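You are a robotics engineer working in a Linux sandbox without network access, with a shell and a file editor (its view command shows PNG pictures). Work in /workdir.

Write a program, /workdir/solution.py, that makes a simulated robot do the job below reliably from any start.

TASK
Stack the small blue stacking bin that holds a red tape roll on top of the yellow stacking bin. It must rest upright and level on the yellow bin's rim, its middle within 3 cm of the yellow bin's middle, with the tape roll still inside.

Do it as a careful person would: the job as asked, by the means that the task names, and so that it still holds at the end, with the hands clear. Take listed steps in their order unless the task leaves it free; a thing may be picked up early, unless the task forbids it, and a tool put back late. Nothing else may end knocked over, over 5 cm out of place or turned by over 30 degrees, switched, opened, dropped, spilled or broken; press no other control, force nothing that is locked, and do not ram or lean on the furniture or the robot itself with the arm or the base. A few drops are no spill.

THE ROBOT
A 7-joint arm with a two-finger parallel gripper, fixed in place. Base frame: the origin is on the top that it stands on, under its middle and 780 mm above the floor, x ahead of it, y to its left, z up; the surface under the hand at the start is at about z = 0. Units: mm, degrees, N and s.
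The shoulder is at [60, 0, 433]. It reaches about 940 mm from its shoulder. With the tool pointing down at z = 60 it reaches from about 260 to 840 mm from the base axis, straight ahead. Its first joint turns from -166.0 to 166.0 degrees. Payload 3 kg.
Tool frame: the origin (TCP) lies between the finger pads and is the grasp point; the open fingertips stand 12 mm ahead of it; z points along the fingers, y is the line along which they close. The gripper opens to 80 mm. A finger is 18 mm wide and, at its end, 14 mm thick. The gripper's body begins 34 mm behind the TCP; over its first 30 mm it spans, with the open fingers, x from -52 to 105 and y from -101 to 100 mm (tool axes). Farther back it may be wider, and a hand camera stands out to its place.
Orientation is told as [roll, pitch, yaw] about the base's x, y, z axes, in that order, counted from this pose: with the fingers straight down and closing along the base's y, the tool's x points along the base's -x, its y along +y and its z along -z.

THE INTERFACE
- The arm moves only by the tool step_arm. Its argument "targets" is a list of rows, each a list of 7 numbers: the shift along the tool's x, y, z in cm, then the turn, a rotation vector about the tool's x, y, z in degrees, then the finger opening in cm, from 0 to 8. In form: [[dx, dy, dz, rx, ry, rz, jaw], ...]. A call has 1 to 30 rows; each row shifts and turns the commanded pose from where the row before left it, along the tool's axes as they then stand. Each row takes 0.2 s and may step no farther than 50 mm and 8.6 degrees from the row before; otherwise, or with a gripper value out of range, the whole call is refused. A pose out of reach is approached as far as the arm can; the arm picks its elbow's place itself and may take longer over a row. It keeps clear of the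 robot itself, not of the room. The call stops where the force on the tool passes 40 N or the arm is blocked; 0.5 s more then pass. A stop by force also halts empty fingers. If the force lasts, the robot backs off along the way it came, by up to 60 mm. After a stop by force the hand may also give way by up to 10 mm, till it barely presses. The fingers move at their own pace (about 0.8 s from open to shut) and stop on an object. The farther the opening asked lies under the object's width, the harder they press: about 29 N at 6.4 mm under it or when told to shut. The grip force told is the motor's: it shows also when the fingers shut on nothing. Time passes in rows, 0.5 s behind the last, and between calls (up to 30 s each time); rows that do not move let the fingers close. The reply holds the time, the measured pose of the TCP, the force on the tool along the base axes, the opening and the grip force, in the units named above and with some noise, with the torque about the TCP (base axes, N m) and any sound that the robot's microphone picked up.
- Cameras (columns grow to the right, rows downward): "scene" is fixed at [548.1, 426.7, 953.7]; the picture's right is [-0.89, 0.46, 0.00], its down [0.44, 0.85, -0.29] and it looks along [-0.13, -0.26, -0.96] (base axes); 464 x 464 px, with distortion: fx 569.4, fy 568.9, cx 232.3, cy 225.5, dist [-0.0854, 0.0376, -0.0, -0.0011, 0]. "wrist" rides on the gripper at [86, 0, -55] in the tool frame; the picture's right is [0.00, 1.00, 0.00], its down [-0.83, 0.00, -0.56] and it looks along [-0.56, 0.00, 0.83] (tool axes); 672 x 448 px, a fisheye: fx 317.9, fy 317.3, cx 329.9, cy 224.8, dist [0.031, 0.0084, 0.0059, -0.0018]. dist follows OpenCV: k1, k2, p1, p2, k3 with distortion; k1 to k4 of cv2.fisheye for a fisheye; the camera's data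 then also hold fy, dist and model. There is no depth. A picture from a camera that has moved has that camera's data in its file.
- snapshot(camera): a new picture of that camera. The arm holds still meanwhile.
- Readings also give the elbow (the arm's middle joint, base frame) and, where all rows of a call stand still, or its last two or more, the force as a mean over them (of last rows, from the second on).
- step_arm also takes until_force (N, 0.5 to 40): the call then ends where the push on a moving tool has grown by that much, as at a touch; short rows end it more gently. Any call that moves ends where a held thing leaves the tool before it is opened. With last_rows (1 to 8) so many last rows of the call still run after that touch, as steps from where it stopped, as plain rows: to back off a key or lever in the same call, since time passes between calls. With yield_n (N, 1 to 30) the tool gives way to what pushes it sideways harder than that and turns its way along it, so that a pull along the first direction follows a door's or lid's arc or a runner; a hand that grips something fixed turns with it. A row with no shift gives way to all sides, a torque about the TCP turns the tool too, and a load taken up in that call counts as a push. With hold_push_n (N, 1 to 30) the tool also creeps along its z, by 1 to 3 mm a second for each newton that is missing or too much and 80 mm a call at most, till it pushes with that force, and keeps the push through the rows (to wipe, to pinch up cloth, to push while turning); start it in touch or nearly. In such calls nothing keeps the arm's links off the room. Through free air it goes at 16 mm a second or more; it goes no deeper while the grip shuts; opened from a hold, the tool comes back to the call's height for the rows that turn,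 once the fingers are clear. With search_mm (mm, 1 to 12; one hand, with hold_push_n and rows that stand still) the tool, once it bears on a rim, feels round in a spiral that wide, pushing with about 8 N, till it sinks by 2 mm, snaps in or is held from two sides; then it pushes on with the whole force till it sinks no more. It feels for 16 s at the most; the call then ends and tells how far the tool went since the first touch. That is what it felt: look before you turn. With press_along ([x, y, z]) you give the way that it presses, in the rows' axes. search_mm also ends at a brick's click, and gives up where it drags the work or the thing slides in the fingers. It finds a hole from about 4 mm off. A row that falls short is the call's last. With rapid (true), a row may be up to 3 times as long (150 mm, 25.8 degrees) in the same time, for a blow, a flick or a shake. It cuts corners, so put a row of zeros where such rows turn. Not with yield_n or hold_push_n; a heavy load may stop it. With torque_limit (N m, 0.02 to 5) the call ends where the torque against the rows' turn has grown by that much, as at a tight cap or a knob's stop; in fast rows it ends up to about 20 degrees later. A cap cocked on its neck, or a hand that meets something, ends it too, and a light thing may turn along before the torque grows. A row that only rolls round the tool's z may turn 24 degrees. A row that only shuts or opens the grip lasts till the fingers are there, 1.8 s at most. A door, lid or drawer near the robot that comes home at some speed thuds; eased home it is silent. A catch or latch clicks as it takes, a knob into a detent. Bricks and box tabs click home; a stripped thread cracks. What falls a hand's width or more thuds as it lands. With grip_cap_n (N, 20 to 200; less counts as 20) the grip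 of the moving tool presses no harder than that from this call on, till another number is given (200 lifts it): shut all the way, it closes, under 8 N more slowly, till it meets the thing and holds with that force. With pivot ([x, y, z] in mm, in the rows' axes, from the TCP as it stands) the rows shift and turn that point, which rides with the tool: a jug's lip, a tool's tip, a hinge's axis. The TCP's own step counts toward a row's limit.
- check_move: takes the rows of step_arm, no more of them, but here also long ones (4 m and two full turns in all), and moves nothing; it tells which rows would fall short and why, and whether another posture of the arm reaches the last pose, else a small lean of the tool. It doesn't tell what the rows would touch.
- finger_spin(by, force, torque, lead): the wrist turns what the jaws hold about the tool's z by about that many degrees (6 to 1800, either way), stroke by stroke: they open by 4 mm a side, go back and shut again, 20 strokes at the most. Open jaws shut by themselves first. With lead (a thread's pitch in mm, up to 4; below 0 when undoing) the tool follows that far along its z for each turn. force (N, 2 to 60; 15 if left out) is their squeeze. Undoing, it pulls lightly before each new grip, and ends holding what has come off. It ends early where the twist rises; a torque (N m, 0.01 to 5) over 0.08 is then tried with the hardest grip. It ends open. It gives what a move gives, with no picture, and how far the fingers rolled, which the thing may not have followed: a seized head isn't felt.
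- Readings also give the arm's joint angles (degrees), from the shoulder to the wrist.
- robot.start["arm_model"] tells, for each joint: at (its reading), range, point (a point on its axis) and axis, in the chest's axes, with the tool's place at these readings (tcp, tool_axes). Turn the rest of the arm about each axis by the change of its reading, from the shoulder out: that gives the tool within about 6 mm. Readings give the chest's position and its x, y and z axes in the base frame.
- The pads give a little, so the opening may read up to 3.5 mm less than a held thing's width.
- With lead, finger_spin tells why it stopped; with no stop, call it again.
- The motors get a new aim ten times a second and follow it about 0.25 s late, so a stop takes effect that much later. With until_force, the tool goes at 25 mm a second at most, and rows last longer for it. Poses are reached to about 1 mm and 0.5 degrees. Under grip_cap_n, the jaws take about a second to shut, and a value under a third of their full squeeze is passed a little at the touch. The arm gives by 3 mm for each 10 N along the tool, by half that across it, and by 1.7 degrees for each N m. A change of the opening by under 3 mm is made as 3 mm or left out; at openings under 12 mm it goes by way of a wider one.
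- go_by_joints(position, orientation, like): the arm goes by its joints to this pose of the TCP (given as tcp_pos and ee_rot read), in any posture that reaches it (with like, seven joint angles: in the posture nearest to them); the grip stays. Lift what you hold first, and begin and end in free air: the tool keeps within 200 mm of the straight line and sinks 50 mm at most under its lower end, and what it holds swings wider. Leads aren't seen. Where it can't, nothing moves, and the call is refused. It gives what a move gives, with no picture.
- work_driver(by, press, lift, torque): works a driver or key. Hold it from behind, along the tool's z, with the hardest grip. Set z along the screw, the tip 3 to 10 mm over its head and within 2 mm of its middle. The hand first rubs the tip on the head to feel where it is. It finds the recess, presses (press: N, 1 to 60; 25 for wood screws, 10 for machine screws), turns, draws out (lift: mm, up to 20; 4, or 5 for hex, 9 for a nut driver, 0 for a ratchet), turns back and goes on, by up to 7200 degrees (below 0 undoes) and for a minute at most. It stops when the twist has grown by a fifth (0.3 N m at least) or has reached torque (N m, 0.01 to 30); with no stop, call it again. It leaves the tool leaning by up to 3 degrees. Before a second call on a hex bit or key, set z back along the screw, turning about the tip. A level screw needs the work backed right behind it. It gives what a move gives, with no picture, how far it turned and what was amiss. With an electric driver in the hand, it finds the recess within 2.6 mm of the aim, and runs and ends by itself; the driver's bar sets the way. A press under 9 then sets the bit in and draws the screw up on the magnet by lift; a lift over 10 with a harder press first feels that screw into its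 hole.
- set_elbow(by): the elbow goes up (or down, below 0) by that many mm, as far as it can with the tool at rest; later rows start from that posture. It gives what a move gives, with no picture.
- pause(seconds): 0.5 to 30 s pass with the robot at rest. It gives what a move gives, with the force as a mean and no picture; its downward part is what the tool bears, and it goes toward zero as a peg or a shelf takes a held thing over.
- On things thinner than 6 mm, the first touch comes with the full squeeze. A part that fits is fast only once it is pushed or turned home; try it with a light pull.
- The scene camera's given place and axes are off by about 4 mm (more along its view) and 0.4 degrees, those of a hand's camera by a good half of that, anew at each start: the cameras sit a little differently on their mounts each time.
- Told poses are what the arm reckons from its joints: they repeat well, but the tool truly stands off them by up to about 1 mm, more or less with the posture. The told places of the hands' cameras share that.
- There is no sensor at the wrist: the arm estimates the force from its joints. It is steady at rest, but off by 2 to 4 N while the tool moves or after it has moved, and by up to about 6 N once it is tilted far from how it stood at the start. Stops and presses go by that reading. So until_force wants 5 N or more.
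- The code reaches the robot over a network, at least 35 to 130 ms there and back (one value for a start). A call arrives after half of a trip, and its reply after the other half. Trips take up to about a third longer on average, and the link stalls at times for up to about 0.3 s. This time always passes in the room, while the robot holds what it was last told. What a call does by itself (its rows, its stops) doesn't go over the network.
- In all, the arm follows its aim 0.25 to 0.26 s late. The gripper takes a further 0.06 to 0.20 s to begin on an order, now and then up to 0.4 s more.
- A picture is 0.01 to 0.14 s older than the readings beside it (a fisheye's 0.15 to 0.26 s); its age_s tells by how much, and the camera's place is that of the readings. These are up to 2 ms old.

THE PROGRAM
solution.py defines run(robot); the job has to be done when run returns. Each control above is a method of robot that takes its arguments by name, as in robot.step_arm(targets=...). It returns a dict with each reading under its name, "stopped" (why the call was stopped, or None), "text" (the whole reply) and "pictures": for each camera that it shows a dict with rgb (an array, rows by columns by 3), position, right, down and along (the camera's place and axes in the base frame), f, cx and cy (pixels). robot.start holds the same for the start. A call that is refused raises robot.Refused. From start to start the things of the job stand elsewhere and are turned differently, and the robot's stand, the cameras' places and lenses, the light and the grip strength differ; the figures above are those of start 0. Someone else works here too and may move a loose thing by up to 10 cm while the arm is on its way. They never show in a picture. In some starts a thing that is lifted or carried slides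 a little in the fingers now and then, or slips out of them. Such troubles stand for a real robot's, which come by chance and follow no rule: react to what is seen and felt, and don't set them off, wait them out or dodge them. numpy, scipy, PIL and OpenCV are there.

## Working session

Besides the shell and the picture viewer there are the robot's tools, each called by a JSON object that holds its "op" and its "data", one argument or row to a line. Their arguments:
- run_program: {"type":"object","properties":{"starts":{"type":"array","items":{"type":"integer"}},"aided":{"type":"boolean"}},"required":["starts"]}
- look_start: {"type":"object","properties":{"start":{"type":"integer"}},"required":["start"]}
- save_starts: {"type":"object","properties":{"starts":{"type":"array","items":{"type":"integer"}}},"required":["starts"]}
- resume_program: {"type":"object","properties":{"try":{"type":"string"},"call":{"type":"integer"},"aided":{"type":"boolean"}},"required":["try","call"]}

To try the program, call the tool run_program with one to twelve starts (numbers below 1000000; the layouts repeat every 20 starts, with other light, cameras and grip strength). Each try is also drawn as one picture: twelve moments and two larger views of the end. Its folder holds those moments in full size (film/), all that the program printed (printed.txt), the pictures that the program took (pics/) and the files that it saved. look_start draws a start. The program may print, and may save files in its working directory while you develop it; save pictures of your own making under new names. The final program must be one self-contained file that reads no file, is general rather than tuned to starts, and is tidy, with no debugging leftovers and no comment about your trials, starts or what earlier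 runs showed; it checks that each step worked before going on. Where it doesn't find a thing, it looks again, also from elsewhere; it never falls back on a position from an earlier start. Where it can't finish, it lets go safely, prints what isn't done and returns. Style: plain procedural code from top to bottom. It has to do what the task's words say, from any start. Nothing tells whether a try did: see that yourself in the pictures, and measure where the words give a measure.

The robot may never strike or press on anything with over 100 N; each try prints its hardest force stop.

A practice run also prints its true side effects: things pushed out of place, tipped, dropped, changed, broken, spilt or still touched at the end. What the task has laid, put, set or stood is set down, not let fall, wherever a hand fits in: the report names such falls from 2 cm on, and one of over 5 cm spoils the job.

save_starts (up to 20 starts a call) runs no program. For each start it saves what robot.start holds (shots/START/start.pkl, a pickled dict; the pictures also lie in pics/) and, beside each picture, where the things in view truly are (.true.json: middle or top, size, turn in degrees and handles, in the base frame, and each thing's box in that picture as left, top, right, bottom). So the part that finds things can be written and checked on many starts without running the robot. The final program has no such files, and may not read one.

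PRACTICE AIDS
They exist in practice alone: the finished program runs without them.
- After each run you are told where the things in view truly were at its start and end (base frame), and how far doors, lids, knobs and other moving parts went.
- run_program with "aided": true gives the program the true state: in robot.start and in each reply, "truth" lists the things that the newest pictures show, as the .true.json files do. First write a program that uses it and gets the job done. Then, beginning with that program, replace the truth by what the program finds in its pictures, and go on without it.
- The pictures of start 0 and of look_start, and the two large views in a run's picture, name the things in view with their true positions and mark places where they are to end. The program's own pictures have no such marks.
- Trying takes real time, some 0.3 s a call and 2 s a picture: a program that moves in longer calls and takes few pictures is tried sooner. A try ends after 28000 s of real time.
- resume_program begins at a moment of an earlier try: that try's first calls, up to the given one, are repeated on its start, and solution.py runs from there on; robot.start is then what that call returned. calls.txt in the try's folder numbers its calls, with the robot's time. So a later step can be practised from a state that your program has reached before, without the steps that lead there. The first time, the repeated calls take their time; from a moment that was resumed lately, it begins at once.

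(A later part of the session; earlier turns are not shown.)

```bash
cd /workdir && md5sum solution.py main.py && ls runs/ | tail -15 && cat solution.py
```

```text
69b5b41d12967fe728abe383608c338e  solution.py
69b5b41d12967fe728abe383608c338e  main.py
032_start415
032_start416
033_start318
033_start458
033_start73
034_start1000
034_start1001
034_start1002
034_start1003
034_start1004
034_start1005
034_start1006
034_start1007
034_start1008
034_start1009
"""Stacks the blue bin that holds the red tape roll on the yellow bin.

The bins are found by fitting their shape to their coloured outlines. The blue one is pinched by a side wall
under its rim, carried over the yellow one and lowered until it bears; then the stack is checked from the side.
Lengths are in mm and angles in degrees. A pose is a 4 x 4 matrix in the base frame.
A bin's frame: origin under its middle, x across, y from the low front to the back, z up.
The hand's frame: origin at the TCP, y along the jaws, z up the fingers, the camera towards -x.
The dict state holds the robot's latest readings and what has been learned about the table so far.
"""
import itertools

import cv2
import numpy as np
from scipy.ndimage import map_coordinates
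from scipy.spatial.transform import Rotation

HALF_SIZE = {"blue": (70, 110), "yellow": (68, 120)}
HEIGHT = 75.0  # of both bins
WALL = 65.0  # from the blue bin's middle to a side wall
GRIP_HEIGHT = 52.0  # the pads lie under the rim, which catches on them if the wall slips
CLEARANCE = 95.0  # over the yellow rim: enough even for a bin that swings down in the fingers
CARRY_LEVEL = HEIGHT + CLEARANCE + GRIP_HEIGHT
TRAVEL_LEVEL = 370.0  # the empty hand passes over everything on the table
OPEN, SLACK, SHUT = 40.0, 22.0, 0.0  # in slack jaws the bin can sag, but not fall
ATTEMPTS = 5

# What a fit may change: shifts along the bin's x, y, z (0 to 2) and turns about them (3 to 5).
ACROSS, FLAT, LEVEL, LOOSE = [0, 5], [0, 1, 5], [0, 1, 2, 5], [0, 1, 2, 3, 4, 5]
CELLS = np.stack(np.meshgrid(np.arange(-400.0, 1100, 10), np.arange(-700.0, 1100, 10), 20.0), -1)[:, :, 0]


# Geometry

def pose(position=(0, 0, 0), yaw=0.0, roll=0.0, pitch=0.0):
    T = np.eye(4)
    T[:3, :3] = Rotation.from_euler("xyz", [roll, pitch, yaw], degrees=True).as_matrix()
    T[:3, 3] = position
    return T


def hand_pose(state):
    roll, pitch, yaw = state["ee_rot"]
    return pose(state["tcp_pos"], yaw, roll, pitch)


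def apply(T, points):
    return np.asarray(points, float) @ T[:3, :3].T + T[:3, 3]


def raised(T, by):
    return pose([0, 0, by]) @ T


def at_level(T, z):
    return raised(T, z - T[2, 3])


def wrap(angle):
    return (angle + 180) % 360 - 180


def yaw_of(T):
    return np.degrees(np.arctan2(T[1, 0] - T[0, 1], T[0, 0] + T[1, 1]))


def tilt_of(T):
    return np.degrees(np.arccos(np.clip(T[2, 2], -1, 1)))


def bearing(T):
    return np.degrees(np.arctan2(T[1, 3], T[0, 3]))


def reach(T):
    return np.hypot(T[0, 3], T[1, 3])


def middle(T):
    return apply(T, [0, 0, HEIGHT / 2])


def apart(A, B):
    """How far two poses of a bin differ; a degree counts as 2 mm."""
    turn = Rotation.from_matrix(A[:3, :3].T @ B[:3, :3]).magnitude()
    return np.linalg.norm(middle(A) - middle(B)) + 2 * np.degrees(turn)


def gaps(T, points, low, high):
    """Seen from above, how far each point lies outside (+) or inside (-) a box in the frame T."""
    local = (points[:, :2] - T[:2, 3]) @ pose(yaw=yaw_of(T))[:2, :2]
    out = np.maximum(low - local, local - high)
    return np.linalg.norm(np.maximum(out, 0), axis=1) + np.minimum(out.max(1), 0)


def corners(colour):
    """The corners of a bin's convex hull."""
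    w, l = HALF_SIZE[colour]
    side = [(w, l, HEIGHT), (w, 34 - l, HEIGHT), (w - 3, -l, 40), (w - 3, 18 - l, 0), (w - 3, l, 0)]
    return np.array([(s * x, y, z) for s in (-1, 1) for x, y, z in side], float)


# Pictures

def project(pic, points):
    d = np.asarray(points, float) - pic["position"]
    x, y, z = d @ pic["right"], d @ pic["down"], d @ pic["along"]
    k = pic["dist"]
    if pic["model"] == "fisheye":
        r = np.maximum(np.hypot(x, y), 1e-9)
        a = np.minimum(np.arctan2(r, z), 1.6)
        scale = a * np.polyval([k[3], k[2], k[1], k[0], 1], a * a) / r
        u, v = x * scale, y * scale
    else:
        x, y = x / np.maximum(z, 1), y / np.maximum(z, 1)
        r2 = np.minimum(x * x + y * y, 1.0)
        scale = np.polyval([k[4], k[1], k[0], 1], r2)
        u = x * scale + 2 * k[2] * x * y + k[3] * (r2 + 2 * x * x)
        v = y * scale + 2 * k[3] * x * y + k[2] * (r2 + 2 * y * y)
    return np.stack([pic["f"] * u + pic["cx"], pic["fy"] * v + pic["cy"]], -1)


def rays(pic, pixels):
    K = np.array([[pic["f"], 0, pic["cx"]], [0, pic["fy"], pic["cy"]], [0, 0, 1]])
    undistort = cv2.fisheye.undistortPoints if pic["model"] == "fisheye" else cv2.undistortPoints
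    pixels = np.ascontiguousarray(pixels, float).reshape(-1, 1, 2)
    n = undistort(pixels, K, np.asarray(pic["dist"], float)).reshape(-1, 2)
    d = n[:, :1] * pic["right"] + n[:, 1:] * pic["down"] + pic["along"]
    return d / np.linalg.norm(d, axis=1, keepdims=True)


def at_height(origin, directions, z):
    return origin + directions * ((z - origin[2]) / np.minimum(directions[..., 2:], -1e-3))


def sample(image, pixels):
    return map_coordinates(image.astype(np.float32), [pixels[..., 1], pixels[..., 0]], order=1, mode="nearest")


def morph(mask, operation, size):
    return cv2.morphologyEx(mask.astype(np.uint8), operation, np.ones((size, size), np.uint8))


def in_view(pic, pixels, margin=4):
    h, w = pic["rgb"].shape[:2]
    u, v = pixels[..., 0], pixels[..., 1]
    inside = (u > margin) & (u < w - 1 - margin) & (v > margin) & (v < h - 1 - margin)
    if pic["model"] == "fisheye":
        inside &= np.hypot(u - pic["cx"], v - pic["cy"]) < 1.05 * pic["f"]
    return inside


def gripper_mask(pic, state):
    """The pixels of a wrist picture that the fingers and the gripper's body cover, with a margin."""
    half = state["grip_width"] / 2
    finger = ((-4, -12), (16, -12), (42, 22), (42, 45), (-4, 45))
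    parts = [[(x, side * (half + y), z) for x in (-9, 13) for y, z in finger] for side in (-1, 1)]
    parts += [[(x, y + dy, 31) for x in (-22, 300) for dy in (0, 20)] for y in range(-110, 110, 20)]
    mask = np.zeros(pic["rgb"].shape[:2], np.uint8)
    for part in parts:
        pixels = project(pic, apply(hand_pose(state), part)).astype(np.int32)
        cv2.fillConvexPoly(mask, cv2.convexHull(pixels), 1)
    return mask


def prepare(pic, state, camera):
    """The picture with its colour cast taken out and with a mask for each colour of the job."""
    image = cv2.GaussianBlur(pic["rgb"].astype(np.float32), (0, 0), 0.7)
    some = image.reshape(-1, 3)[::7]
    high, low = some.max(1), some.min(1)
    grey = some[(high > 40) & (high < 245) & (high - low < 0.28 * high)]
    if len(grey) > 500:
        image /= np.median(grey / grey.mean(1, keepdims=True), 0)
    hue, sat, val = cv2.split(cv2.cvtColor(image / 255, cv2.COLOR_RGB2HSV))
    masks = {"blue": (hue > 195) & (hue < 245) & (sat > 0.4) & (val > 0.05),
             "yellow": (hue > 25) & (hue < 70) & (sat > 0.5) & (val > 0.12),
             "red": ((hue > 325) | (hue < 12)) & (sat > 0.45) & (val > 0.06)}
    pic = {**pic, "image": image, **{name: morph(mask, cv2.MORPH_OPEN, 2) for name, mask in masks.items()}}
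    pic["gripper"] = np.zeros_like(pic["red"])
    if camera == "wrist":
        pic["gripper"] = gripper_mask(pic, state)
        pic["position"] = pic["position"] + state["camera_offset"] * hand_pose(state)[:3, 2]
    return pic


def map_table(pic, state):
    """Notes which cells of the table the scene picture shows, and which hold something dark and bulky, like a rack."""
    pixels = project(pic, CELLS)
    seen = in_view(pic, pixels)
    sight = CELLS - pic["position"]
    sight /= np.linalg.norm(sight, axis=-1, keepdims=True)
    arm = [(0, 0, 100), (60, 0, 433), state["elbow"], *apply(hand_pose(state), [(0, 0, 230), (-25, 0, 60)])]
    for a, b in zip(arm, arm[1:]):
        for point in np.linspace(a, b, 6):
            seen &= np.linalg.norm(np.cross(sight, point - pic["position"]), axis=-1) > 125
    value = pic["image"].max(2)
    dark = (value < 0.42 * np.median(value)) & (morph(pic["blue"] | pic["yellow"], cv2.MORPH_DILATE, 11) == 0)
    dark = morph(seen & (sample(dark, pixels) > 0.5), cv2.MORPH_CLOSE, 5)
    bulky = dark & morph(dark | ~seen, cv2.MORPH_OPEN, 7)
    state["risk"][seen] = bulky[seen] & (np.linalg.norm(CELLS[seen], axis=-1) > 330)


def look(robot, state, camera):
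    pic = prepare(robot.snapshot(camera=camera)["pictures"][camera], state, camera)
    if camera == "scene":
        map_table(pic, state)
    return pic


# Finding the bins

def patches(pic, colour):
    """Patches of a bin's colour: each with its place, its area, its red share and the rays to its sharp outline."""
    r, g, b = cv2.split(pic["image"])
    strength = b - r if colour == "blue" else (r + g) / 2 - b
    mask = morph(pic["blue"] | pic["red"] if colour == "blue" else pic["yellow"], cv2.MORPH_CLOSE, 3)
    found = []
    for contour in cv2.findContours(mask, cv2.RETR_EXTERNAL, cv2.CHAIN_APPROX_NONE)[0]:
        if cv2.contourArea(contour) < 150:
            continue
        points = contour[:, 0].astype(float)
        flat = at_height(pic["position"], rays(pic, points), 55)[:, :2]
        moments = cv2.moments(flat.astype(np.float32))
        if moments["m00"] < 200 or np.ptp(flat, axis=0).max() > 3000:
            continue
        place = np.array([moments["m10"], moments["m01"]]) / moments["m00"]
        red = pic["red"][cv2.drawContours(np.zeros_like(mask), [contour], 0, 1, cv2.FILLED) > 0].mean()
        tangent = np.roll(points, -3, 0) - np.roll(points, 3, 0)
        outward = np.c_[-tangent[:, 1], tangent[:, 0]] / np.maximum(np.hypot(*tangent.T), 1e-6)[:, None]
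        offsets = np.arange(-3.5, 3.1, 0.5)
        profile = sample(strength, points[:, None] + offsets[:, None] * outward[:, None])
        fall = np.maximum(-np.diff(profile, axis=1), 0)
        weight = fall ** 3 + 1e-9
        edge = points + (weight @ (offsets[1:] - 0.25) / weight.sum(1))[:, None] * outward
        sharp = in_view(pic, edge) & (fall.max(1) > 0.06 * np.abs(profile[:, 0]) + 1)
        sharp &= sample(pic["gripper"], edge) < 0.3
        if colour == "yellow":  # where it borders on the blue bin or on its own deep shade, the bin goes on
            sharp &= (sample(pic["blue"], edge + 4 * outward) < 0.3) & (sample(r, edge + 3 * outward) > 32)
        if sharp.sum() > 10 and red < 0.5 and np.hypot(*place) < 1100:
            found.append({"place": place, "area": moments["m00"], "red": red, "rays": rays(pic, edge[sharp][::3])})
    return found


def outline(pic, colour, near):
    """The place of a bin's largest patch and the rays to the bin's outline, or None.

    With no pose to look near, the yellow bin is told by its size, the blue one by its size and by the roll in it."""
    found = patches(pic, colour)
    if near is None:
        likely = [p for p in found if 8000 < p["area"] < 70000 and (colour == "yellow" or p["red"] > 0.01)]
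    else:
        likely = [p for p in found if np.linalg.norm(p["place"] - near[:2, 3]) < 230]
    if not likely:
        return None
    place = max(likely, key=lambda p: p["area"])["place"]
    return place, np.vstack([p["rays"] for p in found if np.linalg.norm(p["place"] - place) < 200])


def outline_error(pic, T, hull, directions):
    """How far each ray passes outside (+) or inside (-) the hull: in pixels, from close by in about mm."""
    v = apply(T, hull) - pic["position"]
    first, second = np.triu_indices(len(hull), 1)
    normals = np.cross(v[first], v[second])
    normals /= np.maximum(np.linalg.norm(normals, axis=1, keepdims=True), 1e-9)
    normals = np.vstack([normals, -normals])
    normals = normals[(normals @ v.T).max(1) < 1e-6]
    unit = min(pic["f"], 0.9 * np.linalg.norm(apply(T, [0, 0, HEIGHT]) - pic["position"]))
    return (directions @ normals.T).max(1, initial=-1) * unit


def nudged(T, change):
    """A bin's pose shifted (mm) and turned about its middle (rotation vector, 1 = 0.01 rad), in its own axes."""
    step = np.eye(4)
    step[:3, :3] = Rotation.from_rotvec(change[3:] / 100).as_matrix()
    step[:3, 3] = change[:3] + [0, 0, HEIGHT / 2] - middle(step)
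    return T @ step


def fit_outline(pic, T, hull, directions, free):
    """Moves a bin until its hull fits the outline. Outline inside the hull counts little: it may be hidden there."""
    for scale in np.repeat([30, 15, 8, 4, 2, 1.5], 3):
        error = outline_error(pic, T, hull, directions)
        probes = [outline_error(pic, nudged(T, 0.1 * np.eye(6)[k]), hull, directions) for k in free]
        J = (np.array(probes) - error).T / 0.1
        weight = 1 / (1 + (error / scale) ** 2)
        weight = np.where(error < 0, weight ** 2, weight)
        H = J.T @ (J * weight[:, None])
        change = np.zeros(6)
        change[free] = -np.linalg.solve(H + 0.05 * np.eye(len(free)), J.T @ (weight * error))
        T = nudged(T, change * min(1, 40 / (np.abs(change).max() + 1e-9)))
    error = outline_error(pic, T, hull, directions)
    cost = np.mean(np.where(error < 0, 1 - 1 / (1 + (error / 2) ** 2), np.log1p((error / 2) ** 2)))
    matched, outside = np.mean(np.abs(error) < 2.5), np.mean(error > 4)
    pinned = np.linalg.eigvalsh(H)[0] > 0.25
    return {"pose": T, "cost": cost if pinned else cost + 0.2,
            "fair": pinned and matched > 0.5 and outside < 0.25, "sure": pinned and matched > 0.8 and outside < 0.03}


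def locate(pic, colour, near=None, free=FLAT):
    """The best fit of a bin to the picture, or None. Many seeds are tried unless the fit from near is sure."""
    seen = outline(pic, colour, near)
    if seen is None:
        return None
    place, directions = seen
    hull = corners(colour)
    levels = (0, HEIGHT) if colour == "blue" else (0,)
    seeds = [pose([*place, z], yaw) for z in levels for yaw in range(0, 360, 45)]
    if near is None:
        return min((fit_outline(pic, seed, hull, directions, free) for seed in seeds), key=lambda fit: fit["cost"])
    fit = fit_outline(pic, near, hull, directions, free)
    if fit["sure"] and apart(fit["pose"], near) < 30:
        return fit
    seeds += [near @ pose([x, y, 0]) for x, y in ((60, 0), (-60, 0), (0, 70), (0, -70))]
    fits = [fit] + [fit_outline(pic, seed, hull, directions, free) for seed in seeds]
    return min(fits, key=lambda fit: fit["cost"] + apart(fit["pose"], near) / 4000)


def measure(pic, colour, near, free=FLAT):
    """A bin's pose if the picture pins it down, else None."""
    fit = locate(pic, colour, near, free)
    return fit["pose"] if fit and fit["fair"] else None


def measure_blue(pic, near):
    """The blue bin's pose at any height; it counts as tilted only where that fits clearly better."""
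    level = locate(pic, "blue", pose(near[:3, 3], yaw_of(near)), LEVEL)
    loose = locate(pic, "blue", level["pose"], LOOSE) if level else None
    if loose is None:
        return None
    tilted = tilt_of(loose["pose"]) > 4 and loose["cost"] < 0.6 * level["cost"]
< truncated lines 348-395 >
...       T = pose(yaw=s * yaw)
        T[:3, :3] = T[:3, :3] @ start[:3, :3] @ Rotation.from_rotvec(s * lean).as_matrix()
        T[:3, 3] = [np.interp(s * way[-1], way, line[:, k]) for k in range(3)] - T[:3, :3] @ pivot
        poses.append(T)
    return poses


def move(robot, state, goal, jaw, step=40.0, turn=7.0, pivot=(0, 0, 0), **guard):
    """Moves the hand to the goal and tells whether it got there."""
    to_tool = np.array([-1, 1, -1])
    poses = path(hand_pose(state), goal, step, turn, pivot)
    rows = []
    for a, b in zip(poses, poses[1:]):
        change = np.linalg.inv(a) @ b
        rotation = Rotation.from_matrix(change[:3, :3]).as_rotvec(degrees=True)
        rows.append(np.r_[to_tool * change[:3, 3] / 10, to_tool * rotation, jaw / 10].tolist())
    for first in range(0, len(rows), 30):
        state.update(robot.step_arm(targets=rows[first:first + 30], **guard))
        if state["stopped"] or apart(hand_pose(state), poses[min(first + 30, len(rows))]) > 15:
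            return False
    return True


def set_jaws(robot, state, jaw):
    state.update(robot.step_arm(targets=[[0, 0, 0, 0, 0, 0, jaw / 10]]))


def require(condition, trouble):
    if not condition:
        raise RuntimeError(trouble)


def travel(robot, state, goal):
    """Takes the open hand up, across and down to the goal, and tells whether it got there."""
    for T in (at_level(hand_pose(state), TRAVEL_LEVEL), at_level(goal, TRAVEL_LEVEL), goal):
        if apart(hand_pose(state), T) > 10 and not move(robot, state, T, OPEN):
            require(not state["stopped"], "the hand met something on its way")
            return False
    return True


def take_posture(robot, state, T, heading, shoulder, elbow):
    """Goes by the joints to a pose with the fingers down and the arm in one upright plane. Tells if it got there."""
    like = [heading, shoulder, 0, elbow, 0, 180 - shoulder - elbow, heading - yaw_of(T)]
    try:
        state.update(robot.go_by_joints(position=T[:3, 3].tolist(), orientation=[0, 0, yaw_of(T)], like=like))
    except robot.Refused:
        return False
    return apart(hand_pose(state), T) < 15


def untwist(robot, state):
    """Brings a twisted arm into its plain posture.

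    An arm that lies behind the mast on its stand first draws back and folds over its shoulder to get past it."""
    joints = state["joint angles"]
    if abs(joints[2]) < 60 and abs(joints[4]) < 40:
        return
    level = TRAVEL_LEVEL + 50
    move(robot, state, at_level(hand_pose(state), level), OPEN)
    if state["elbow"][0] < -100 and bearing(hand_pose(state)) > 75:
        for position in ([-300, 450, level], [-470, 200, 450], [-400, -120, 500]):
            require(move(robot, state, pose(position, 110), OPEN), "the arm could not be drawn back from the mast")
        for position, heading in (([-17, 28, 626], 160), ([118, 58, 626], 45)):
            folded = take_posture(robot, state, pose(position, 110), heading, shoulder=-80, elbow=140)
            require(folded, "the arm could not be folded past the mast")
    heading = np.clip(bearing(hand_pose(state)), -30, 75)
    plain = pose(yaw=heading) @ pose([480, 0, level], 45)
    if not take_posture(robot, state, plain, heading, shoulder=-10, elbow=130):
        print("The arm could not be untwisted; it goes on as it stands.")


def lookouts(state, place, distance):
    """Hand poses high up on the robot's side of a place, with the wrist camera facing it; the nearest come first."""
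    poses = []
    for swing in (-60, 0, 60):
        T = pose([*place[:2], TRAVEL_LEVEL], bearing(pose(place)) + swing) @ pose([-distance, 0, 0])
        T[:2, 3] *= np.clip(reach(T), 380, 750) / reach(T)
        if -60 < bearing(T) < 100:  # clear of the mast on the robot's stand
            poses.append(T)
    hand = hand_pose(state)
    return sorted(poses, key=lambda T: len(path(hand, T)))


def pinching(state):
    """Whether the jaws are shut on something as thin as the bin's wall."""
    return 2 < state["grip_width"] < 8


def bin_middle(grip):
    """The middle of the held bin in the hand's frame, at the height of the TCP."""
    return np.linalg.inv(grip)[:3, 3] * [1, 1, 0]


def carry(robot, state, goal, grip):
    """Moves the held bin, shuts the jaws again if they have given way, and checks that they still hold the wall."""
    arrived = move(robot, state, goal, SHUT, step=25, turn=6, pivot=bin_middle(grip))
    for _ in range(3):
        if state["grip_width"] >= 8:
            set_jaws(robot, state, SHUT)
    require(pinching(state), "the blue bin slipped from the grip")
    require(arrived, "the blue bin could not be carried all the way")


def lower(robot, state, rest):
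    """Lowers the held bin and tells whether it bears on something before the hand is well under its resting pose."""
    move(robot, state, raised(rest, 14), SHUT, step=5, until_force=8)
    move(robot, state, raised(rest, -14), SHUT, step=1.5, until_force=6)
    return bool(state["stopped"])


def stands_alone(robot, state):
    """Slackens the jaws and tells whether the bin keeps its place in the picture. One that sags is pinched again."""
    before = look(robot, state, "wrist")
    set_jaws(robot, state, SLACK)
    if shifted(before, look(robot, state, "wrist")):
        set_jaws(robot, state, SHUT)
    return not pinching(state)


def release(robot, state):
    """Opens the jaws and draws the fingers off along themselves."""
    set_jaws(robot, state, OPEN)
    state["taken_at"] = None
    if state["tcp_pos"][2] < CARRY_LEVEL:
        move(robot, state, hand_pose(state) @ pose([0, 0, 70]), OPEN, step=20)


def let_go(robot, state):
    """Frees the hand after a trouble: a bin that it still holds is first set down where it was taken."""
    if state["taken_at"] is not None and state["grip_width"] > 2:
        for T in (hand_pose(state), state["taken_at"]):
            move(robot, state, at_level(T, max(CARRY_LEVEL, T[2, 3])), SHUT, step=25, turn=6)
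        lower(robot, state, at_level(hand_pose(state), GRIP_HEIGHT))
    release(robot, state)


# Planning

def side_grips():
    """The hand's poses in the blue bin's frame: on either side wall, with the camera towards either end."""
    return [pose([side * WALL, 0, GRIP_HEIGHT], yaw) for side in (-1, 1) for yaw in (-90, 90)]


def resting_pose(yellow, flip, grip):
    """The hand's pose when the blue bin stands on the yellow one."""
    return yellow @ pose([0, 0, HEIGHT], flip) @ grip


def peek_pose(rest, grip):
    """Above the resting pose, shifted and leaning so that the wrist camera sees the yellow bin past the held one."""
    inward = np.sign(bin_middle(grip)[1])
    return raised(rest, CLEARANCE + 10) @ pose([-35, 25 * inward, 0], roll=15 * inward)


def plan(state, blue, yellow, grips):
    """The grip, and the way round to set the bin down, that best keep clear of things and of the arm's limits."""
    nearby = (state["risk"] > 0) & (np.linalg.norm(CELLS - (middle(blue) + middle(yellow)) / 2, axis=-1) < 600)
    cells, risk = CELLS[nearby], state["risk"][nearby]
    blue_size, yellow_size = np.array(HALF_SIZE["blue"]), np.array(HALF_SIZE["yellow"])
    options = []
    for grip, flip in itertools.product(grips, (0, 180)):
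        pick, rest = blue @ grip, resting_pose(yellow, flip, grip)
        way = path(pick, peek_pose(rest, grip), 60, 15, bin_middle(grip)) + [rest]
        gap = np.min([gaps(T, cells, (-105, -101), (52, 101)) for T in way]
                     + [gaps(T @ np.linalg.inv(grip), cells, -blue_size, blue_size) for T in way], axis=0)
        cost = 2 * np.max(risk * (70 - gap), initial=0)
        if pick[2, 3] < HEIGHT + 20:
            fingers = apply(pick, [(x, y, 0) for x in (-12, 12) for y in (-55, -30, 30, 55)])
            cost += 5 * max(0, 12 - gaps(yellow, fingers, -yellow_size, yellow_size).min())
        cost += 3 * (middle(blue)[2] - pick[2, 3])  # of a leaning bin, take the upper wall
        cost += max(0, max(map(reach, way)) - 790) + max(0, 350 - min(map(reach, way))) / 2
        cost += 2 * max(0, max(abs(wrist_turn(T)) for T in way) - 140)
        cost += abs(wrist_turn(rest) - wrist_turn(pick)) / 10 + flip / 9
        options.append((cost, grip, flip))
    return min(options, key=lambda option: option[0])[1:]


# The job

def survey(robot, state):
    """Finds both bins. While the arm hides one or a fit is in doubt, it looks again from elsewhere."""
    scene = robot.start["pictures"]["scene"]
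    centre = at_height(scene["position"], np.array(scene["along"]), 0)
    best = dict.fromkeys(HALF_SIZE, {"pose": None, "cost": np.inf, "fair": False, "sure": False})
    for lookout, camera in itertools.product([None] + lookouts(state, centre, 400), ("scene", "wrist")):
        if lookout is not None:
            travel(robot, state, lookout)
        pic = look(robot, state, camera)
        for colour, near in (("blue", None), ("yellow", state["yellow"])):
            fit = None if best[colour]["sure"] else locate(pic, colour, near)
            if fit and fit["cost"] < best[colour]["cost"]:
                best[colour] = fit
        if best["blue"]["sure"] and best["yellow"]["sure"]:
            break
    state["yellow"] = best["yellow"]["pose"] if best["yellow"]["fair"] else None
    require(best["blue"]["pose"] is not None, "no blue bin with a red roll in it was found")
    require(state["yellow"] is not None, "the yellow bin was not found")
    return best["blue"]["pose"]


def approach(robot, state, blue):
    """Measures the blue bin from above. Gives its pose, the roll's place, the grip and the way round to set it down."""
    for _ in range(4):
        grip, flip = plan(state, blue, state["yellow"], side_grips())
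        above = pose(middle(blue) + [0, 0, 165], yaw_of(blue @ grip)) @ pose([-35, 0, 0])
        require(travel(robot, state, above), "the blue bin is out of reach")
        pic = look(robot, state, "wrist")
        expected, blue = blue, measure_blue(pic, blue)
        require(blue is not None, "the blue bin is not where it was seen")
        require(tilt_of(blue) < 45, "the blue bin has tipped over")
        roll = roll_in(pic, blue)
        require(roll is not None, "the tape roll is not in the blue bin")
        for level in (0, HEIGHT):
            if tilt_of(blue) < 1 and abs(blue[2, 3] - level) < 15:  # the bin's known height corrects the camera's
                state["camera_offset"] += level - blue[2, 3]
                blue = at_level(blue, level)
        if apart(expected, blue) < 30:
            return blue, roll, grip, flip
    raise RuntimeError("the blue bin was not found twice in the same place")


def pick_up(robot, state, blue, roll, grip):
    """Looks once more from just over the wall, pinches it and lifts the bin. Gives the pose in which the bin stood."""
    require(move(robot, state, blue @ grip @ pose([0, 0, 50]), OPEN), "the hand did not get over the blue bin's wall")
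    expected, blue = blue, measure(look(robot, state, "wrist"), "blue", blue, ACROSS)
    require(blue is not None and apart(expected, blue) < 25, "the blue bin has moved")
    pick = blue @ grip
    require(move(robot, state, pick, OPEN, step=10, until_force=12), "the fingers did not get round the wall")
    set_jaws(robot, state, SHUT)
    require(pinching(state), "the fingers missed the blue bin's wall")
    roll_now = roll_in(look(robot, state, "wrist"), blue)
    require(roll_now is None or np.linalg.norm(roll_now - roll) < 25, "the blue bin is not gripped at its middle")
    state["taken_at"] = pick
    carry(robot, state, at_level(pick, max(CARRY_LEVEL, pick[2, 3] + CLEARANCE)), grip)
    return blue


def put_on(robot, state, blue, grip, flip):
    """Measures the yellow bin from just above it and sets the blue one on its rim. Gives the blue bin's new pose."""
    lifted = hand_pose(state)
    for _ in range(6):
        expected = state["yellow"]
        carry(robot, state, peek_pose(resting_pose(expected, flip, grip), grip), grip)
        yellow = measure(look(robot, state, "wrist"), "yellow", expected)
        peeked = yellow is not None
        if not peeked:
            carry(robot, state, lifted, grip)
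            yellow = measure(look(robot, state, "scene"), "yellow", expected)
            require(yellow is not None, "the yellow bin was lost from sight")
        state["yellow"] = yellow
        if not peeked or apart(expected, yellow) > 30:
            flip = plan(state, blue, yellow, [grip])[1]
            continue
        rest = resting_pose(yellow, flip, grip)
        carry(robot, state, raised(rest, CLEARANCE), grip)
        carry(robot, state, raised(rest, 30), grip)
        in_place = not any(strayed(look(robot, state, camera), yellow) for camera in ("scene", "wrist"))
        if in_place and lower(robot, state, rest) and stands_alone(robot, state):
            release(robot, state)
            return rest @ np.linalg.inv(grip)
        carry(robot, state, raised(rest, CLEARANCE), grip)
    raise RuntimeError("the blue bin could not be lined up with the yellow one")


def inspect(robot, state, expected):
    """Checks the stack from the side; a fault counts only if no view shows the stack to be right."""
    fault = "the stack could not be seen"
    for lookout in lookouts(state, middle(expected), 130):
        travel(robot, state, lookout)
        pic = look(robot, state, "wrist")
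        blue, yellow = measure_blue(pic, expected), measure(pic, "yellow", state["yellow"])
        if blue is None or yellow is None:
            continue
        offset = np.linalg.norm(middle(blue)[:2] - middle(yellow)[:2])
        if tilt_of(blue) > 4 or abs(blue[2, 3] - HEIGHT) > 12:
            fault = "the blue bin does not rest level on the yellow bin's rim"
        elif offset > 24:
            fault = f"the blue bin stands {offset:.0f} mm off the yellow bin's middle"
        elif roll_in(pic, blue) is None:
            fault = "the tape roll is not in the blue bin"
        else:
            return offset
    raise RuntimeError(fault)


def run(robot):
    state = dict(robot.start, camera_offset=0.0, yellow=None, taken_at=None)
    state["risk"] = np.full(CELLS.shape[:2], 0.07)  # a cell not yet seen counts a little, an obstacle counts 1
    for attempt in range(1, ATTEMPTS + 1):
        try:
            untwist(robot, state)
            blue = survey(robot, state)
            blue, roll, grip, flip = approach(robot, state, blue)
            blue = pick_up(robot, state, blue, roll, grip)
            blue = put_on(robot, state, blue, grip, flip)
            offset = inspect(robot, state, blue)
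            print(f"Done: the blue bin with its roll rests level on the yellow one, {offset:.0f} mm off its middle.")
            return
        except (RuntimeError, robot.Refused) as trouble:
            print(f"Attempt {attempt}: {trouble}.")
            let_go(robot, state)
    print("Not done: the blue bin with its tape roll was not seen to rest level on the yellow bin.")
```

View /workdir/runs/034_start1003/film.png

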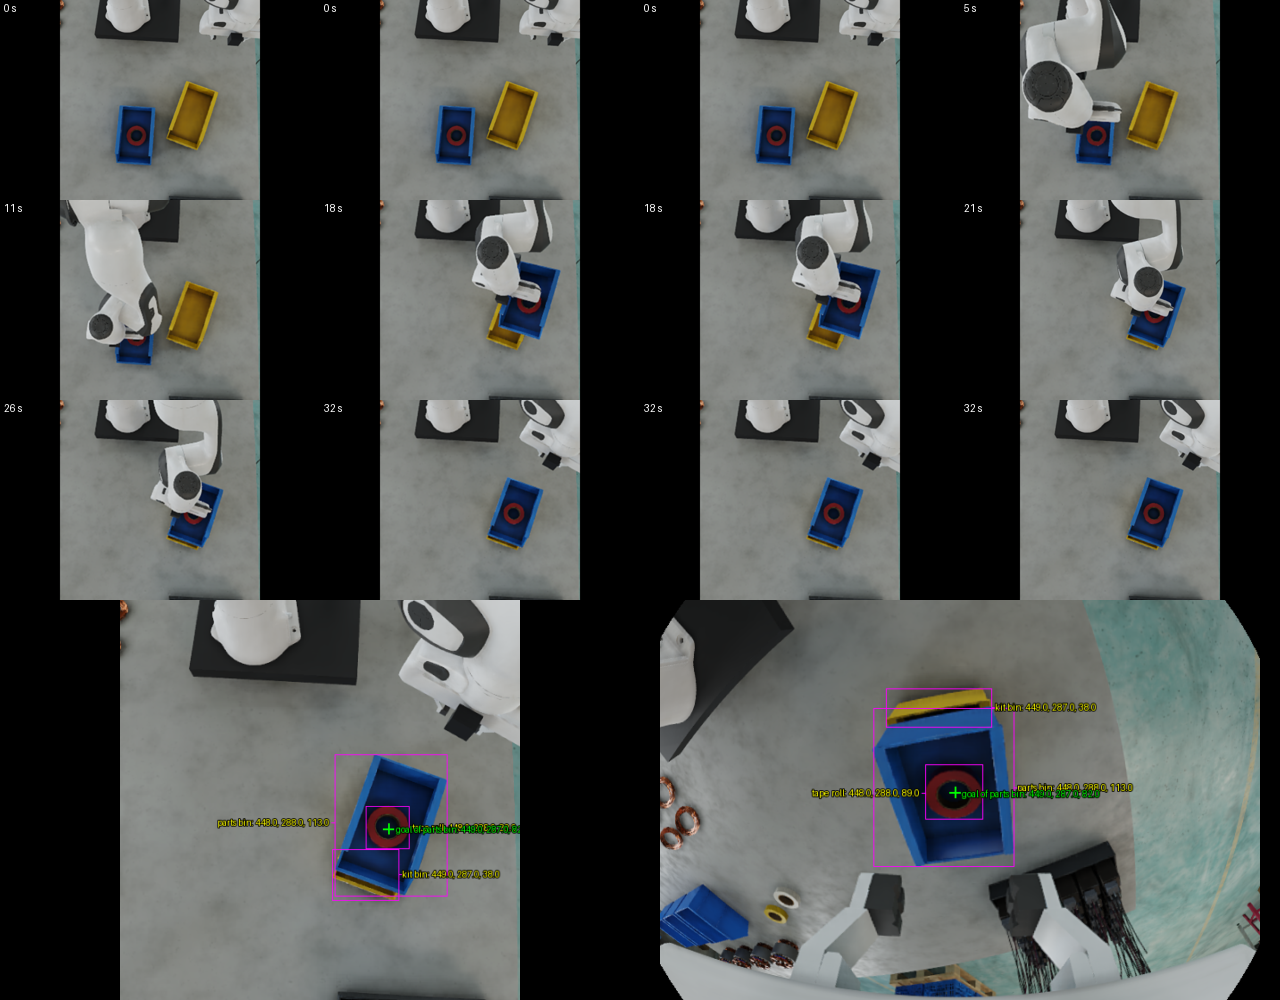

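```bash
cd /workdir && sed -n 340,400p solution.py; ls runs/034_start1003; for d in runs/034_*; do echo $d; cat $d/printed.txt; done
```

```text
    points = points[(np.abs(points[:, :2]) < HALF_SIZE["blue"]).all(1)]
    return np.percentile(points[:, :2], [3, 97], axis=0).mean(0) if len(points) >= 40 else None


def strayed(pic, yellow):
    """Whether yellow shows well outside the place where the yellow bin was measured."""
    seen = outline(pic, "yellow", yellow)
    return seen is not None and np.sum(outline_error(pic, yellow, corners("yellow"), seen[1]) > 15) > 10


def shifted(before, after):
    """Whether the blue bin has moved between two pictures of the wrist camera at rest."""
    masks = [pic["blue"] | pic["red"] for pic in (before, after)]
    changed = (masks[0] != masks[1]) & ((before["gripper"] | after["gripper"]) == 0)
    return morph(changed, cv2.MORPH_OPEN, 7).sum() > 0.06 * masks[0].sum()


# Moving

def wrist_turn(T):
    """The hand's yaw against the arm's plane, counted from the middle of the last joint's range."""
    return wrap(yaw_of(T) - bearing(T) - 45)


def path(start, goal, step=40.0, turn=7.0, pivot=(0, 0, 0)):
    """Hand poses from start to goal: the pivot goes straight but keeps off the base; the wrist stays in its range."""
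    yaw = wrist_turn(goal) - wrist_turn(start) + wrap(bearing(goal) - bearing(start))
    lean = Rotation.from_matrix(start[:3, :3].T @ pose(yaw=-yaw)[:3, :3] @ goal[:3, :3]).as_rotvec()
    angle = abs(yaw) + np.degrees(np.linalg.norm(lean))
    a, b = apply(start, pivot), apply(goal, pivot)
    line = np.linspace(a, b, 41)
    radius = np.maximum(np.hypot(line[:, 0], line[:, 1]), 1)
    line[:, :2] *= np.maximum(1, min(380, radius[0], radius[-1]) / radius)[:, None]
    way = np.r_[0, np.cumsum(np.linalg.norm(np.diff(line, axis=0), axis=1))]
    length = way[-1] + np.radians(angle) * np.linalg.norm(pivot)
    poses = []
    for s in np.linspace(0, 1, 1 + int(np.ceil(max(length / step, angle / turn, 1)))):
        T = pose(yaw=s * yaw)
        T[:3, :3] = T[:3, :3] @ start[:3, :3] @ Rotation.from_rotvec(s * lean).as_matrix()
        T[:3, 3] = [np.interp(s * way[-1], way, line[:, k]) for k in range(3)] - T[:3, :3] @ pivot
        poses.append(T)
    return poses


def move(robot, state, goal, jaw, step=40.0, turn=7.0, pivot=(0, 0, 0), **guard):
    """Moves the hand to the goal and tells whether it got there."""
    to_tool = np.array([-1, 1, -1])
    poses = path(hand_pose(state), goal, step, turn, pivot)
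    rows = []
    for a, b in zip(poses, poses[1:]):
        change = np.linalg.inv(a) @ b
        rotation = Rotation.from_matrix(change[:3, :3]).as_rotvec(degrees=True)
        rows.append(np.r_[to_tool * change[:3, 3] / 10, to_tool * rotation, jaw / 10].tolist())
    for first in range(0, len(rows), 30):
        state.update(robot.step_arm(targets=rows[first:first + 30], **guard))
        if state["stopped"] or apart(hand_pose(state), poses[min(first + 30, len(rows))]) > 15:
            return False
    return True


def set_jaws(robot, state, jaw):
calls.txt
film
film.png
pics
printed.txt
solution.py
runs/034_start1000
Done: the blue bin with its roll rests level on the yellow one, 2 mm off its middle.
runs/034_start1001
Done: the blue bin with its roll rests level on the yellow one, 2 mm off its middle.
runs/034_start1002
Done: the blue bin with its roll rests level on the yellow one, 1 mm off its middle.
runs/034_start1003
Done: the blue bin with its roll rests level on the yellow one, 1 mm off its middle.
runs/034_start1004
Done: the blue bin with its roll rests level on the yellow one, 2 mm off its middle.
runs/034_start1005
Done: the blue bin with its roll rests level on the yellow one, 2 mm off its middle.
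runs/034_start1006
Done: the blue bin with its roll rests level on the yellow one, 0 mm off its middle.
runs/034_start1007
Done: the blue bin with its roll rests level on the yellow one, 6 mm off its middle.
runs/034_start1008
Done: the blue bin with its roll rests level on the yellow one, 2 mm off its middle.
runs/034_start1009
Done: the blue bin with its roll rests level on the yellow one, 2 mm off its middle.
```

{"op": "run_program", "data": {
  "starts": [1010,1011,1012,1013,1014,1015,1016,1017,1018,1019],
  "aided": false
}}

```text
start 1010: the program ran to its end; ended at 31 s after 26 calls; force stops 0; side effects: none; picture: runs/035_start1010/film.png
truly, at the start (base frame, mm): parts bin middle [500.0, 236.0, 38.0], turned 90.0 degrees; kit bin middle [525.0, 444.0, 38.0], turned -126.0 degrees
truly, at the end (base frame, mm): parts bin middle [524.0, 447.0, 113.0], turned 54.0 degrees; kit bin middle [525.0, 444.0, 38.0], turned -126.0 degrees; tape roll middle [527.0, 455.0, 89.0], turned 52.0 degrees
Done: the blue bin with its roll rests level on the yellow one, 2 mm off its middle.

start 1011: the program ran to its end; ended at 33 s after 27 calls; force stops 0; side effects: none; picture: runs/035_start1011/film.png
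truly, at the start (base frame, mm): parts bin middle [543.0, 120.0, 38.0], turned 90.0 degrees; kit bin middle [434.0, 407.0, 38.0], turned 172.0 degrees; tape roll middle [543.0, 120.0, 14.0], turned 90.0 degrees; field coil middle [804.0, 295.0, 172.0], turned 89.0 degrees
truly, at the end (base frame, mm): parts bin middle [431.0, 407.0, 113.0], turned 172.0 degrees; kit bin middle [434.0, 407.0, 38.0], turned 172.0 degrees; tape roll middle [427.0, 408.0, 89.0], turned 172.0 degrees
Done: the blue bin with its roll rests level on the yellow one, 3 mm off its middle.

start 1012: the program ran to its end; ended at 38 s after 27 calls; force stops 0; side effects: none; picture: runs/035_start1012/film.png
truly, at the start (base frame, mm): parts bin middle [470.0, 272.0, 38.0], turned 0.0 degrees; kit bin middle [764.0, 173.0, 38.0], turned -157.0 degrees; tape roll middle [80.0, 222.0, 10.0], turned 0.0 degrees; copper coil middle [-2.0, 352.0, 8.0], turned 4.0 degrees; copper coil middle [1.0, 452.0, 8.0], turned 0.0 degrees; copper coil middle [2.0, 551.0, 8.0], turned -3.0 degrees; tape roll middle [-50.0, 172.0, 10.0], turned 0.0 degrees; tape roll middle [470.0, 272.0, 14.0], turned 0.0 degrees; copper coil middle [1.0, 651.0, 8.0], turned -4.0 degrees; copper coil middle [-160.0, 352.0, 8.0], turned -6.0 degrees; copper coil middle [-160.0, 449.0, 8.0], turned 4.0 degrees
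truly, at the end (base frame, mm): parts bin middle [765.0, 176.0, 113.0], turned -157.0 degrees; kit bin middle [764.0, 173.0, 38.0], turned -157.0 degrees; tape roll middle [762.0, 175.0, 89.0], turned -156.0 degrees
Done: the blue bin with its roll rests level on the yellow one, 4 mm off its middle.

start 1013: the program ran to its end; ended at 48 s after 29 calls; force stops 0; side effects: none; picture: runs/035_start1013/film.png
truly, at the start (base frame, mm): parts bin middle [482.0, 511.0, 38.0], turned 135.0 degrees; kit bin middle [141.0, 675.0, 38.0], turned -93.0 degrees
truly, at the end (base frame, mm): parts bin middle [140.0, 674.0, 113.0], turned -94.0 degrees; kit bin middle [141.0, 675.0, 38.0], turned -93.0 degrees; tape roll middle [146.0, 687.0, 89.0], turned -89.0 degrees
Done: the blue bin with its roll rests level on the yellow one, 2 mm off its middle.

start 1014: the program ran to its end; ended at 35 s after 27 calls; force stops 0; side effects: none; picture: runs/035_start1014/film.png
truly, at the start (base frame, mm): parts bin middle [550.0, 59.0, 38.0], turned 90.0 degrees; kit bin middle [600.0, 443.0, 38.0], turned 113.0 degrees; tape roll middle [550.0, 59.0, 14.0], turned 90.0 degrees; field coil middle [854.0, 295.0, 172.0], turned 89.0 degrees; field coil middle [855.0, 342.0, 172.0], turned 89.0 degrees; field coil middle [855.0, 389.0, 171.0], turned 90.0 degrees
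truly, at the end (base frame, mm): parts bin middle [600.0, 442.0, 113.0], turned 113.0 degrees; kit bin middle [600.0, 443.0, 38.0], turned 113.0 degrees; tape roll middle [600.0, 442.0, 89.0], turned 113.0 degrees
Done: the blue bin with its roll rests level on the yellow one, 2 mm off its middle.

start 1015: the program ran to its end; ended at 42 s after 29 calls; force stops 0; side effects: none; picture: runs/035_start1015/film.png
truly, at the start (base frame, mm): parts bin middle [465.0, 70.0, 38.0], turned 90.0 degrees; kit bin middle [393.0, 331.0, 38.0], turned -37.0 degrees; tape roll middle [515.0, -320.0, 10.0], turned 90.0 degrees; tape roll middle [465.0, 70.0, 14.0], turned 90.0 degrees; copper coil middle [298.0, -402.0, 8.0], turned 94.0 degrees; tape roll middle [565.0, -450.0, 10.0], turned 90.0 degrees
truly, at the end (base frame, mm): parts bin middle [390.0, 331.0, 113.0], turned -37.0 degrees; kit bin middle [393.0, 331.0, 38.0], turned -37.0 degrees; tape roll middle [393.0, 327.0, 89.0], turned -36.0 degrees
Done: the blue bin with its roll rests level on the yellow one, 4 mm off its middle.

start 1016: the program ran to its end; ended at 39 s after 27 calls; force stops 0; side effects: none; picture: runs/035_start1016/film.png
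truly, at the start (base frame, mm): parts bin middle [550.0, 222.0, 38.0], turned 90.0 degrees; kit bin middle [491.0, 505.0, 38.0], turned 117.0 degrees; tape roll middle [550.0, 222.0, 14.0], turned 90.0 degrees
truly, at the end (base frame, mm): parts bin middle [492.0, 504.0, 113.0], turned 117.0 degrees; kit bin middle [491.0, 505.0, 38.0], turned 117.0 degrees; tape roll middle [492.0, 504.0, 89.0], turned 117.0 degrees; field coil middle [855.0, 389.0, 171.0], turned 90.0 degrees; field coil middle [855.0, 342.0, 172.0], turned 89.0 degrees; field coil middle [855.0, 436.0, 172.0], turned 91.0 degrees
Done: the blue bin with its roll rests level on the yellow one, 2 mm off its middle.

start 1017: the program ran to its end; ended at 35 s after 27 calls; force stops 0; side effects: none; picture: runs/035_start1017/film.png
truly, at the start (base frame, mm): parts bin middle [315.0, 414.0, 38.0], turned 135.0 degrees; kit bin middle [84.0, 750.0, 38.0], turned -119.0 degrees; tape roll middle [315.0, 414.0, 14.0], turned 135.0 degrees; tape roll middle [626.0, 174.0, 10.0], turned 135.0 degrees
truly, at the end (base frame, mm): parts bin middle [84.0, 752.0, 113.0], turned -119.0 degrees; kit bin middle [84.0, 750.0, 38.0], turned -119.0 degrees; tape roll middle [83.0, 749.0, 89.0], turned -119.0 degrees; field coil middle [365.0, 844.0, 171.0], turned 135.0 degrees; field coil middle [399.0, 811.0, 172.0], turned 134.0 degrees; field coil middle [332.0, 878.0, 172.0], turned 136.0 degrees; field coil middle [299.0, 910.0, 172.0], turned 135.0 degrees; field coil middle [431.0, 777.0, 172.0], turned 134.0 degrees; field coil middle [265.0, 943.0, 171.0], turned 137.0 degrees; field coil middle [406.0, 884.0, 172.0], turned 136.0 degrees; field coil middle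 [439.0, 850.0, 172.0], turned 133.0 degrees; field coil middle [372.0, 918.0, 172.0], turned 136.0 degrees; field coil middle [339.0, 950.0, 172.0], turned 134.0 degrees; field coil middle [472.0, 818.0, 172.0], turned 136.0 degrees; field coil middle [305.0, 984.0, 172.0], turned 136.0 degrees
Done: the blue bin with its roll rests level on the yellow one, 2 mm off its middle.

start 1018: the program ran to its end; ended at 40 s after 28 calls; force stops 0; side effects: none; picture: runs/035_start1018/film.png
truly, at the start (base frame, mm): parts bin middle [240.0, 467.0, 38.0], turned 135.0 degrees; kit bin middle [2.0, 688.0, 38.0], turned -3.0 degrees; tape roll middle [240.0, 467.0, 14.0], turned 135.0 degrees; tape roll middle [551.0, 227.0, 10.0], turned 135.0 degrees; lacing cord cone middle [742.0, 389.0, 68.0], turned 135.0 degrees; field coil middle [360.0, 777.0, 172.0], turned 134.0 degrees
truly, at the end (base frame, mm): parts bin middle [2.0, 689.0, 113.0], turned -4.0 degrees; kit bin middle [2.0, 688.0, 38.0], turned -3.0 degrees; tape roll middle [6.0, 688.0, 89.0], turned -3.0 degrees
Done: the blue bin with its roll rests level on the yellow one, 1 mm off its middle.

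start 1019: the program ran to its end; ended at 36 s after 27 calls; force stops 0; side effects: none; picture: runs/035_start1019/film.png
truly, at the start (base frame, mm): parts bin middle [635.0, 120.0, 38.0], turned 90.0 degrees; kit bin middle [508.0, 481.0, 38.0], turned 11.0 degrees; tape roll middle [685.0, -270.0, 10.0], turned 90.0 degrees; copper coil middle [298.0, -352.0, 8.0], turned 94.0 degrees
truly, at the end (base frame, mm): parts bin middle [506.0, 482.0, 113.0], turned 11.0 degrees; kit bin middle [508.0, 481.0, 38.0], turned 11.0 degrees; tape roll middle [509.0, 482.0, 89.0], turned 12.0 degrees; field coil middle [855.0, 342.0, 172.0], turned 89.0 degrees; field coil middle [855.0, 389.0, 171.0], turned 90.0 degrees; field coil middle [854.0, 295.0, 172.0], turned 89.0 degrees; field coil middle [855.0, 436.0, 172.0], turned 91.0 degrees
Done: the blue bin with its roll rests level on the yellow one, 5 mm off its middle.
```

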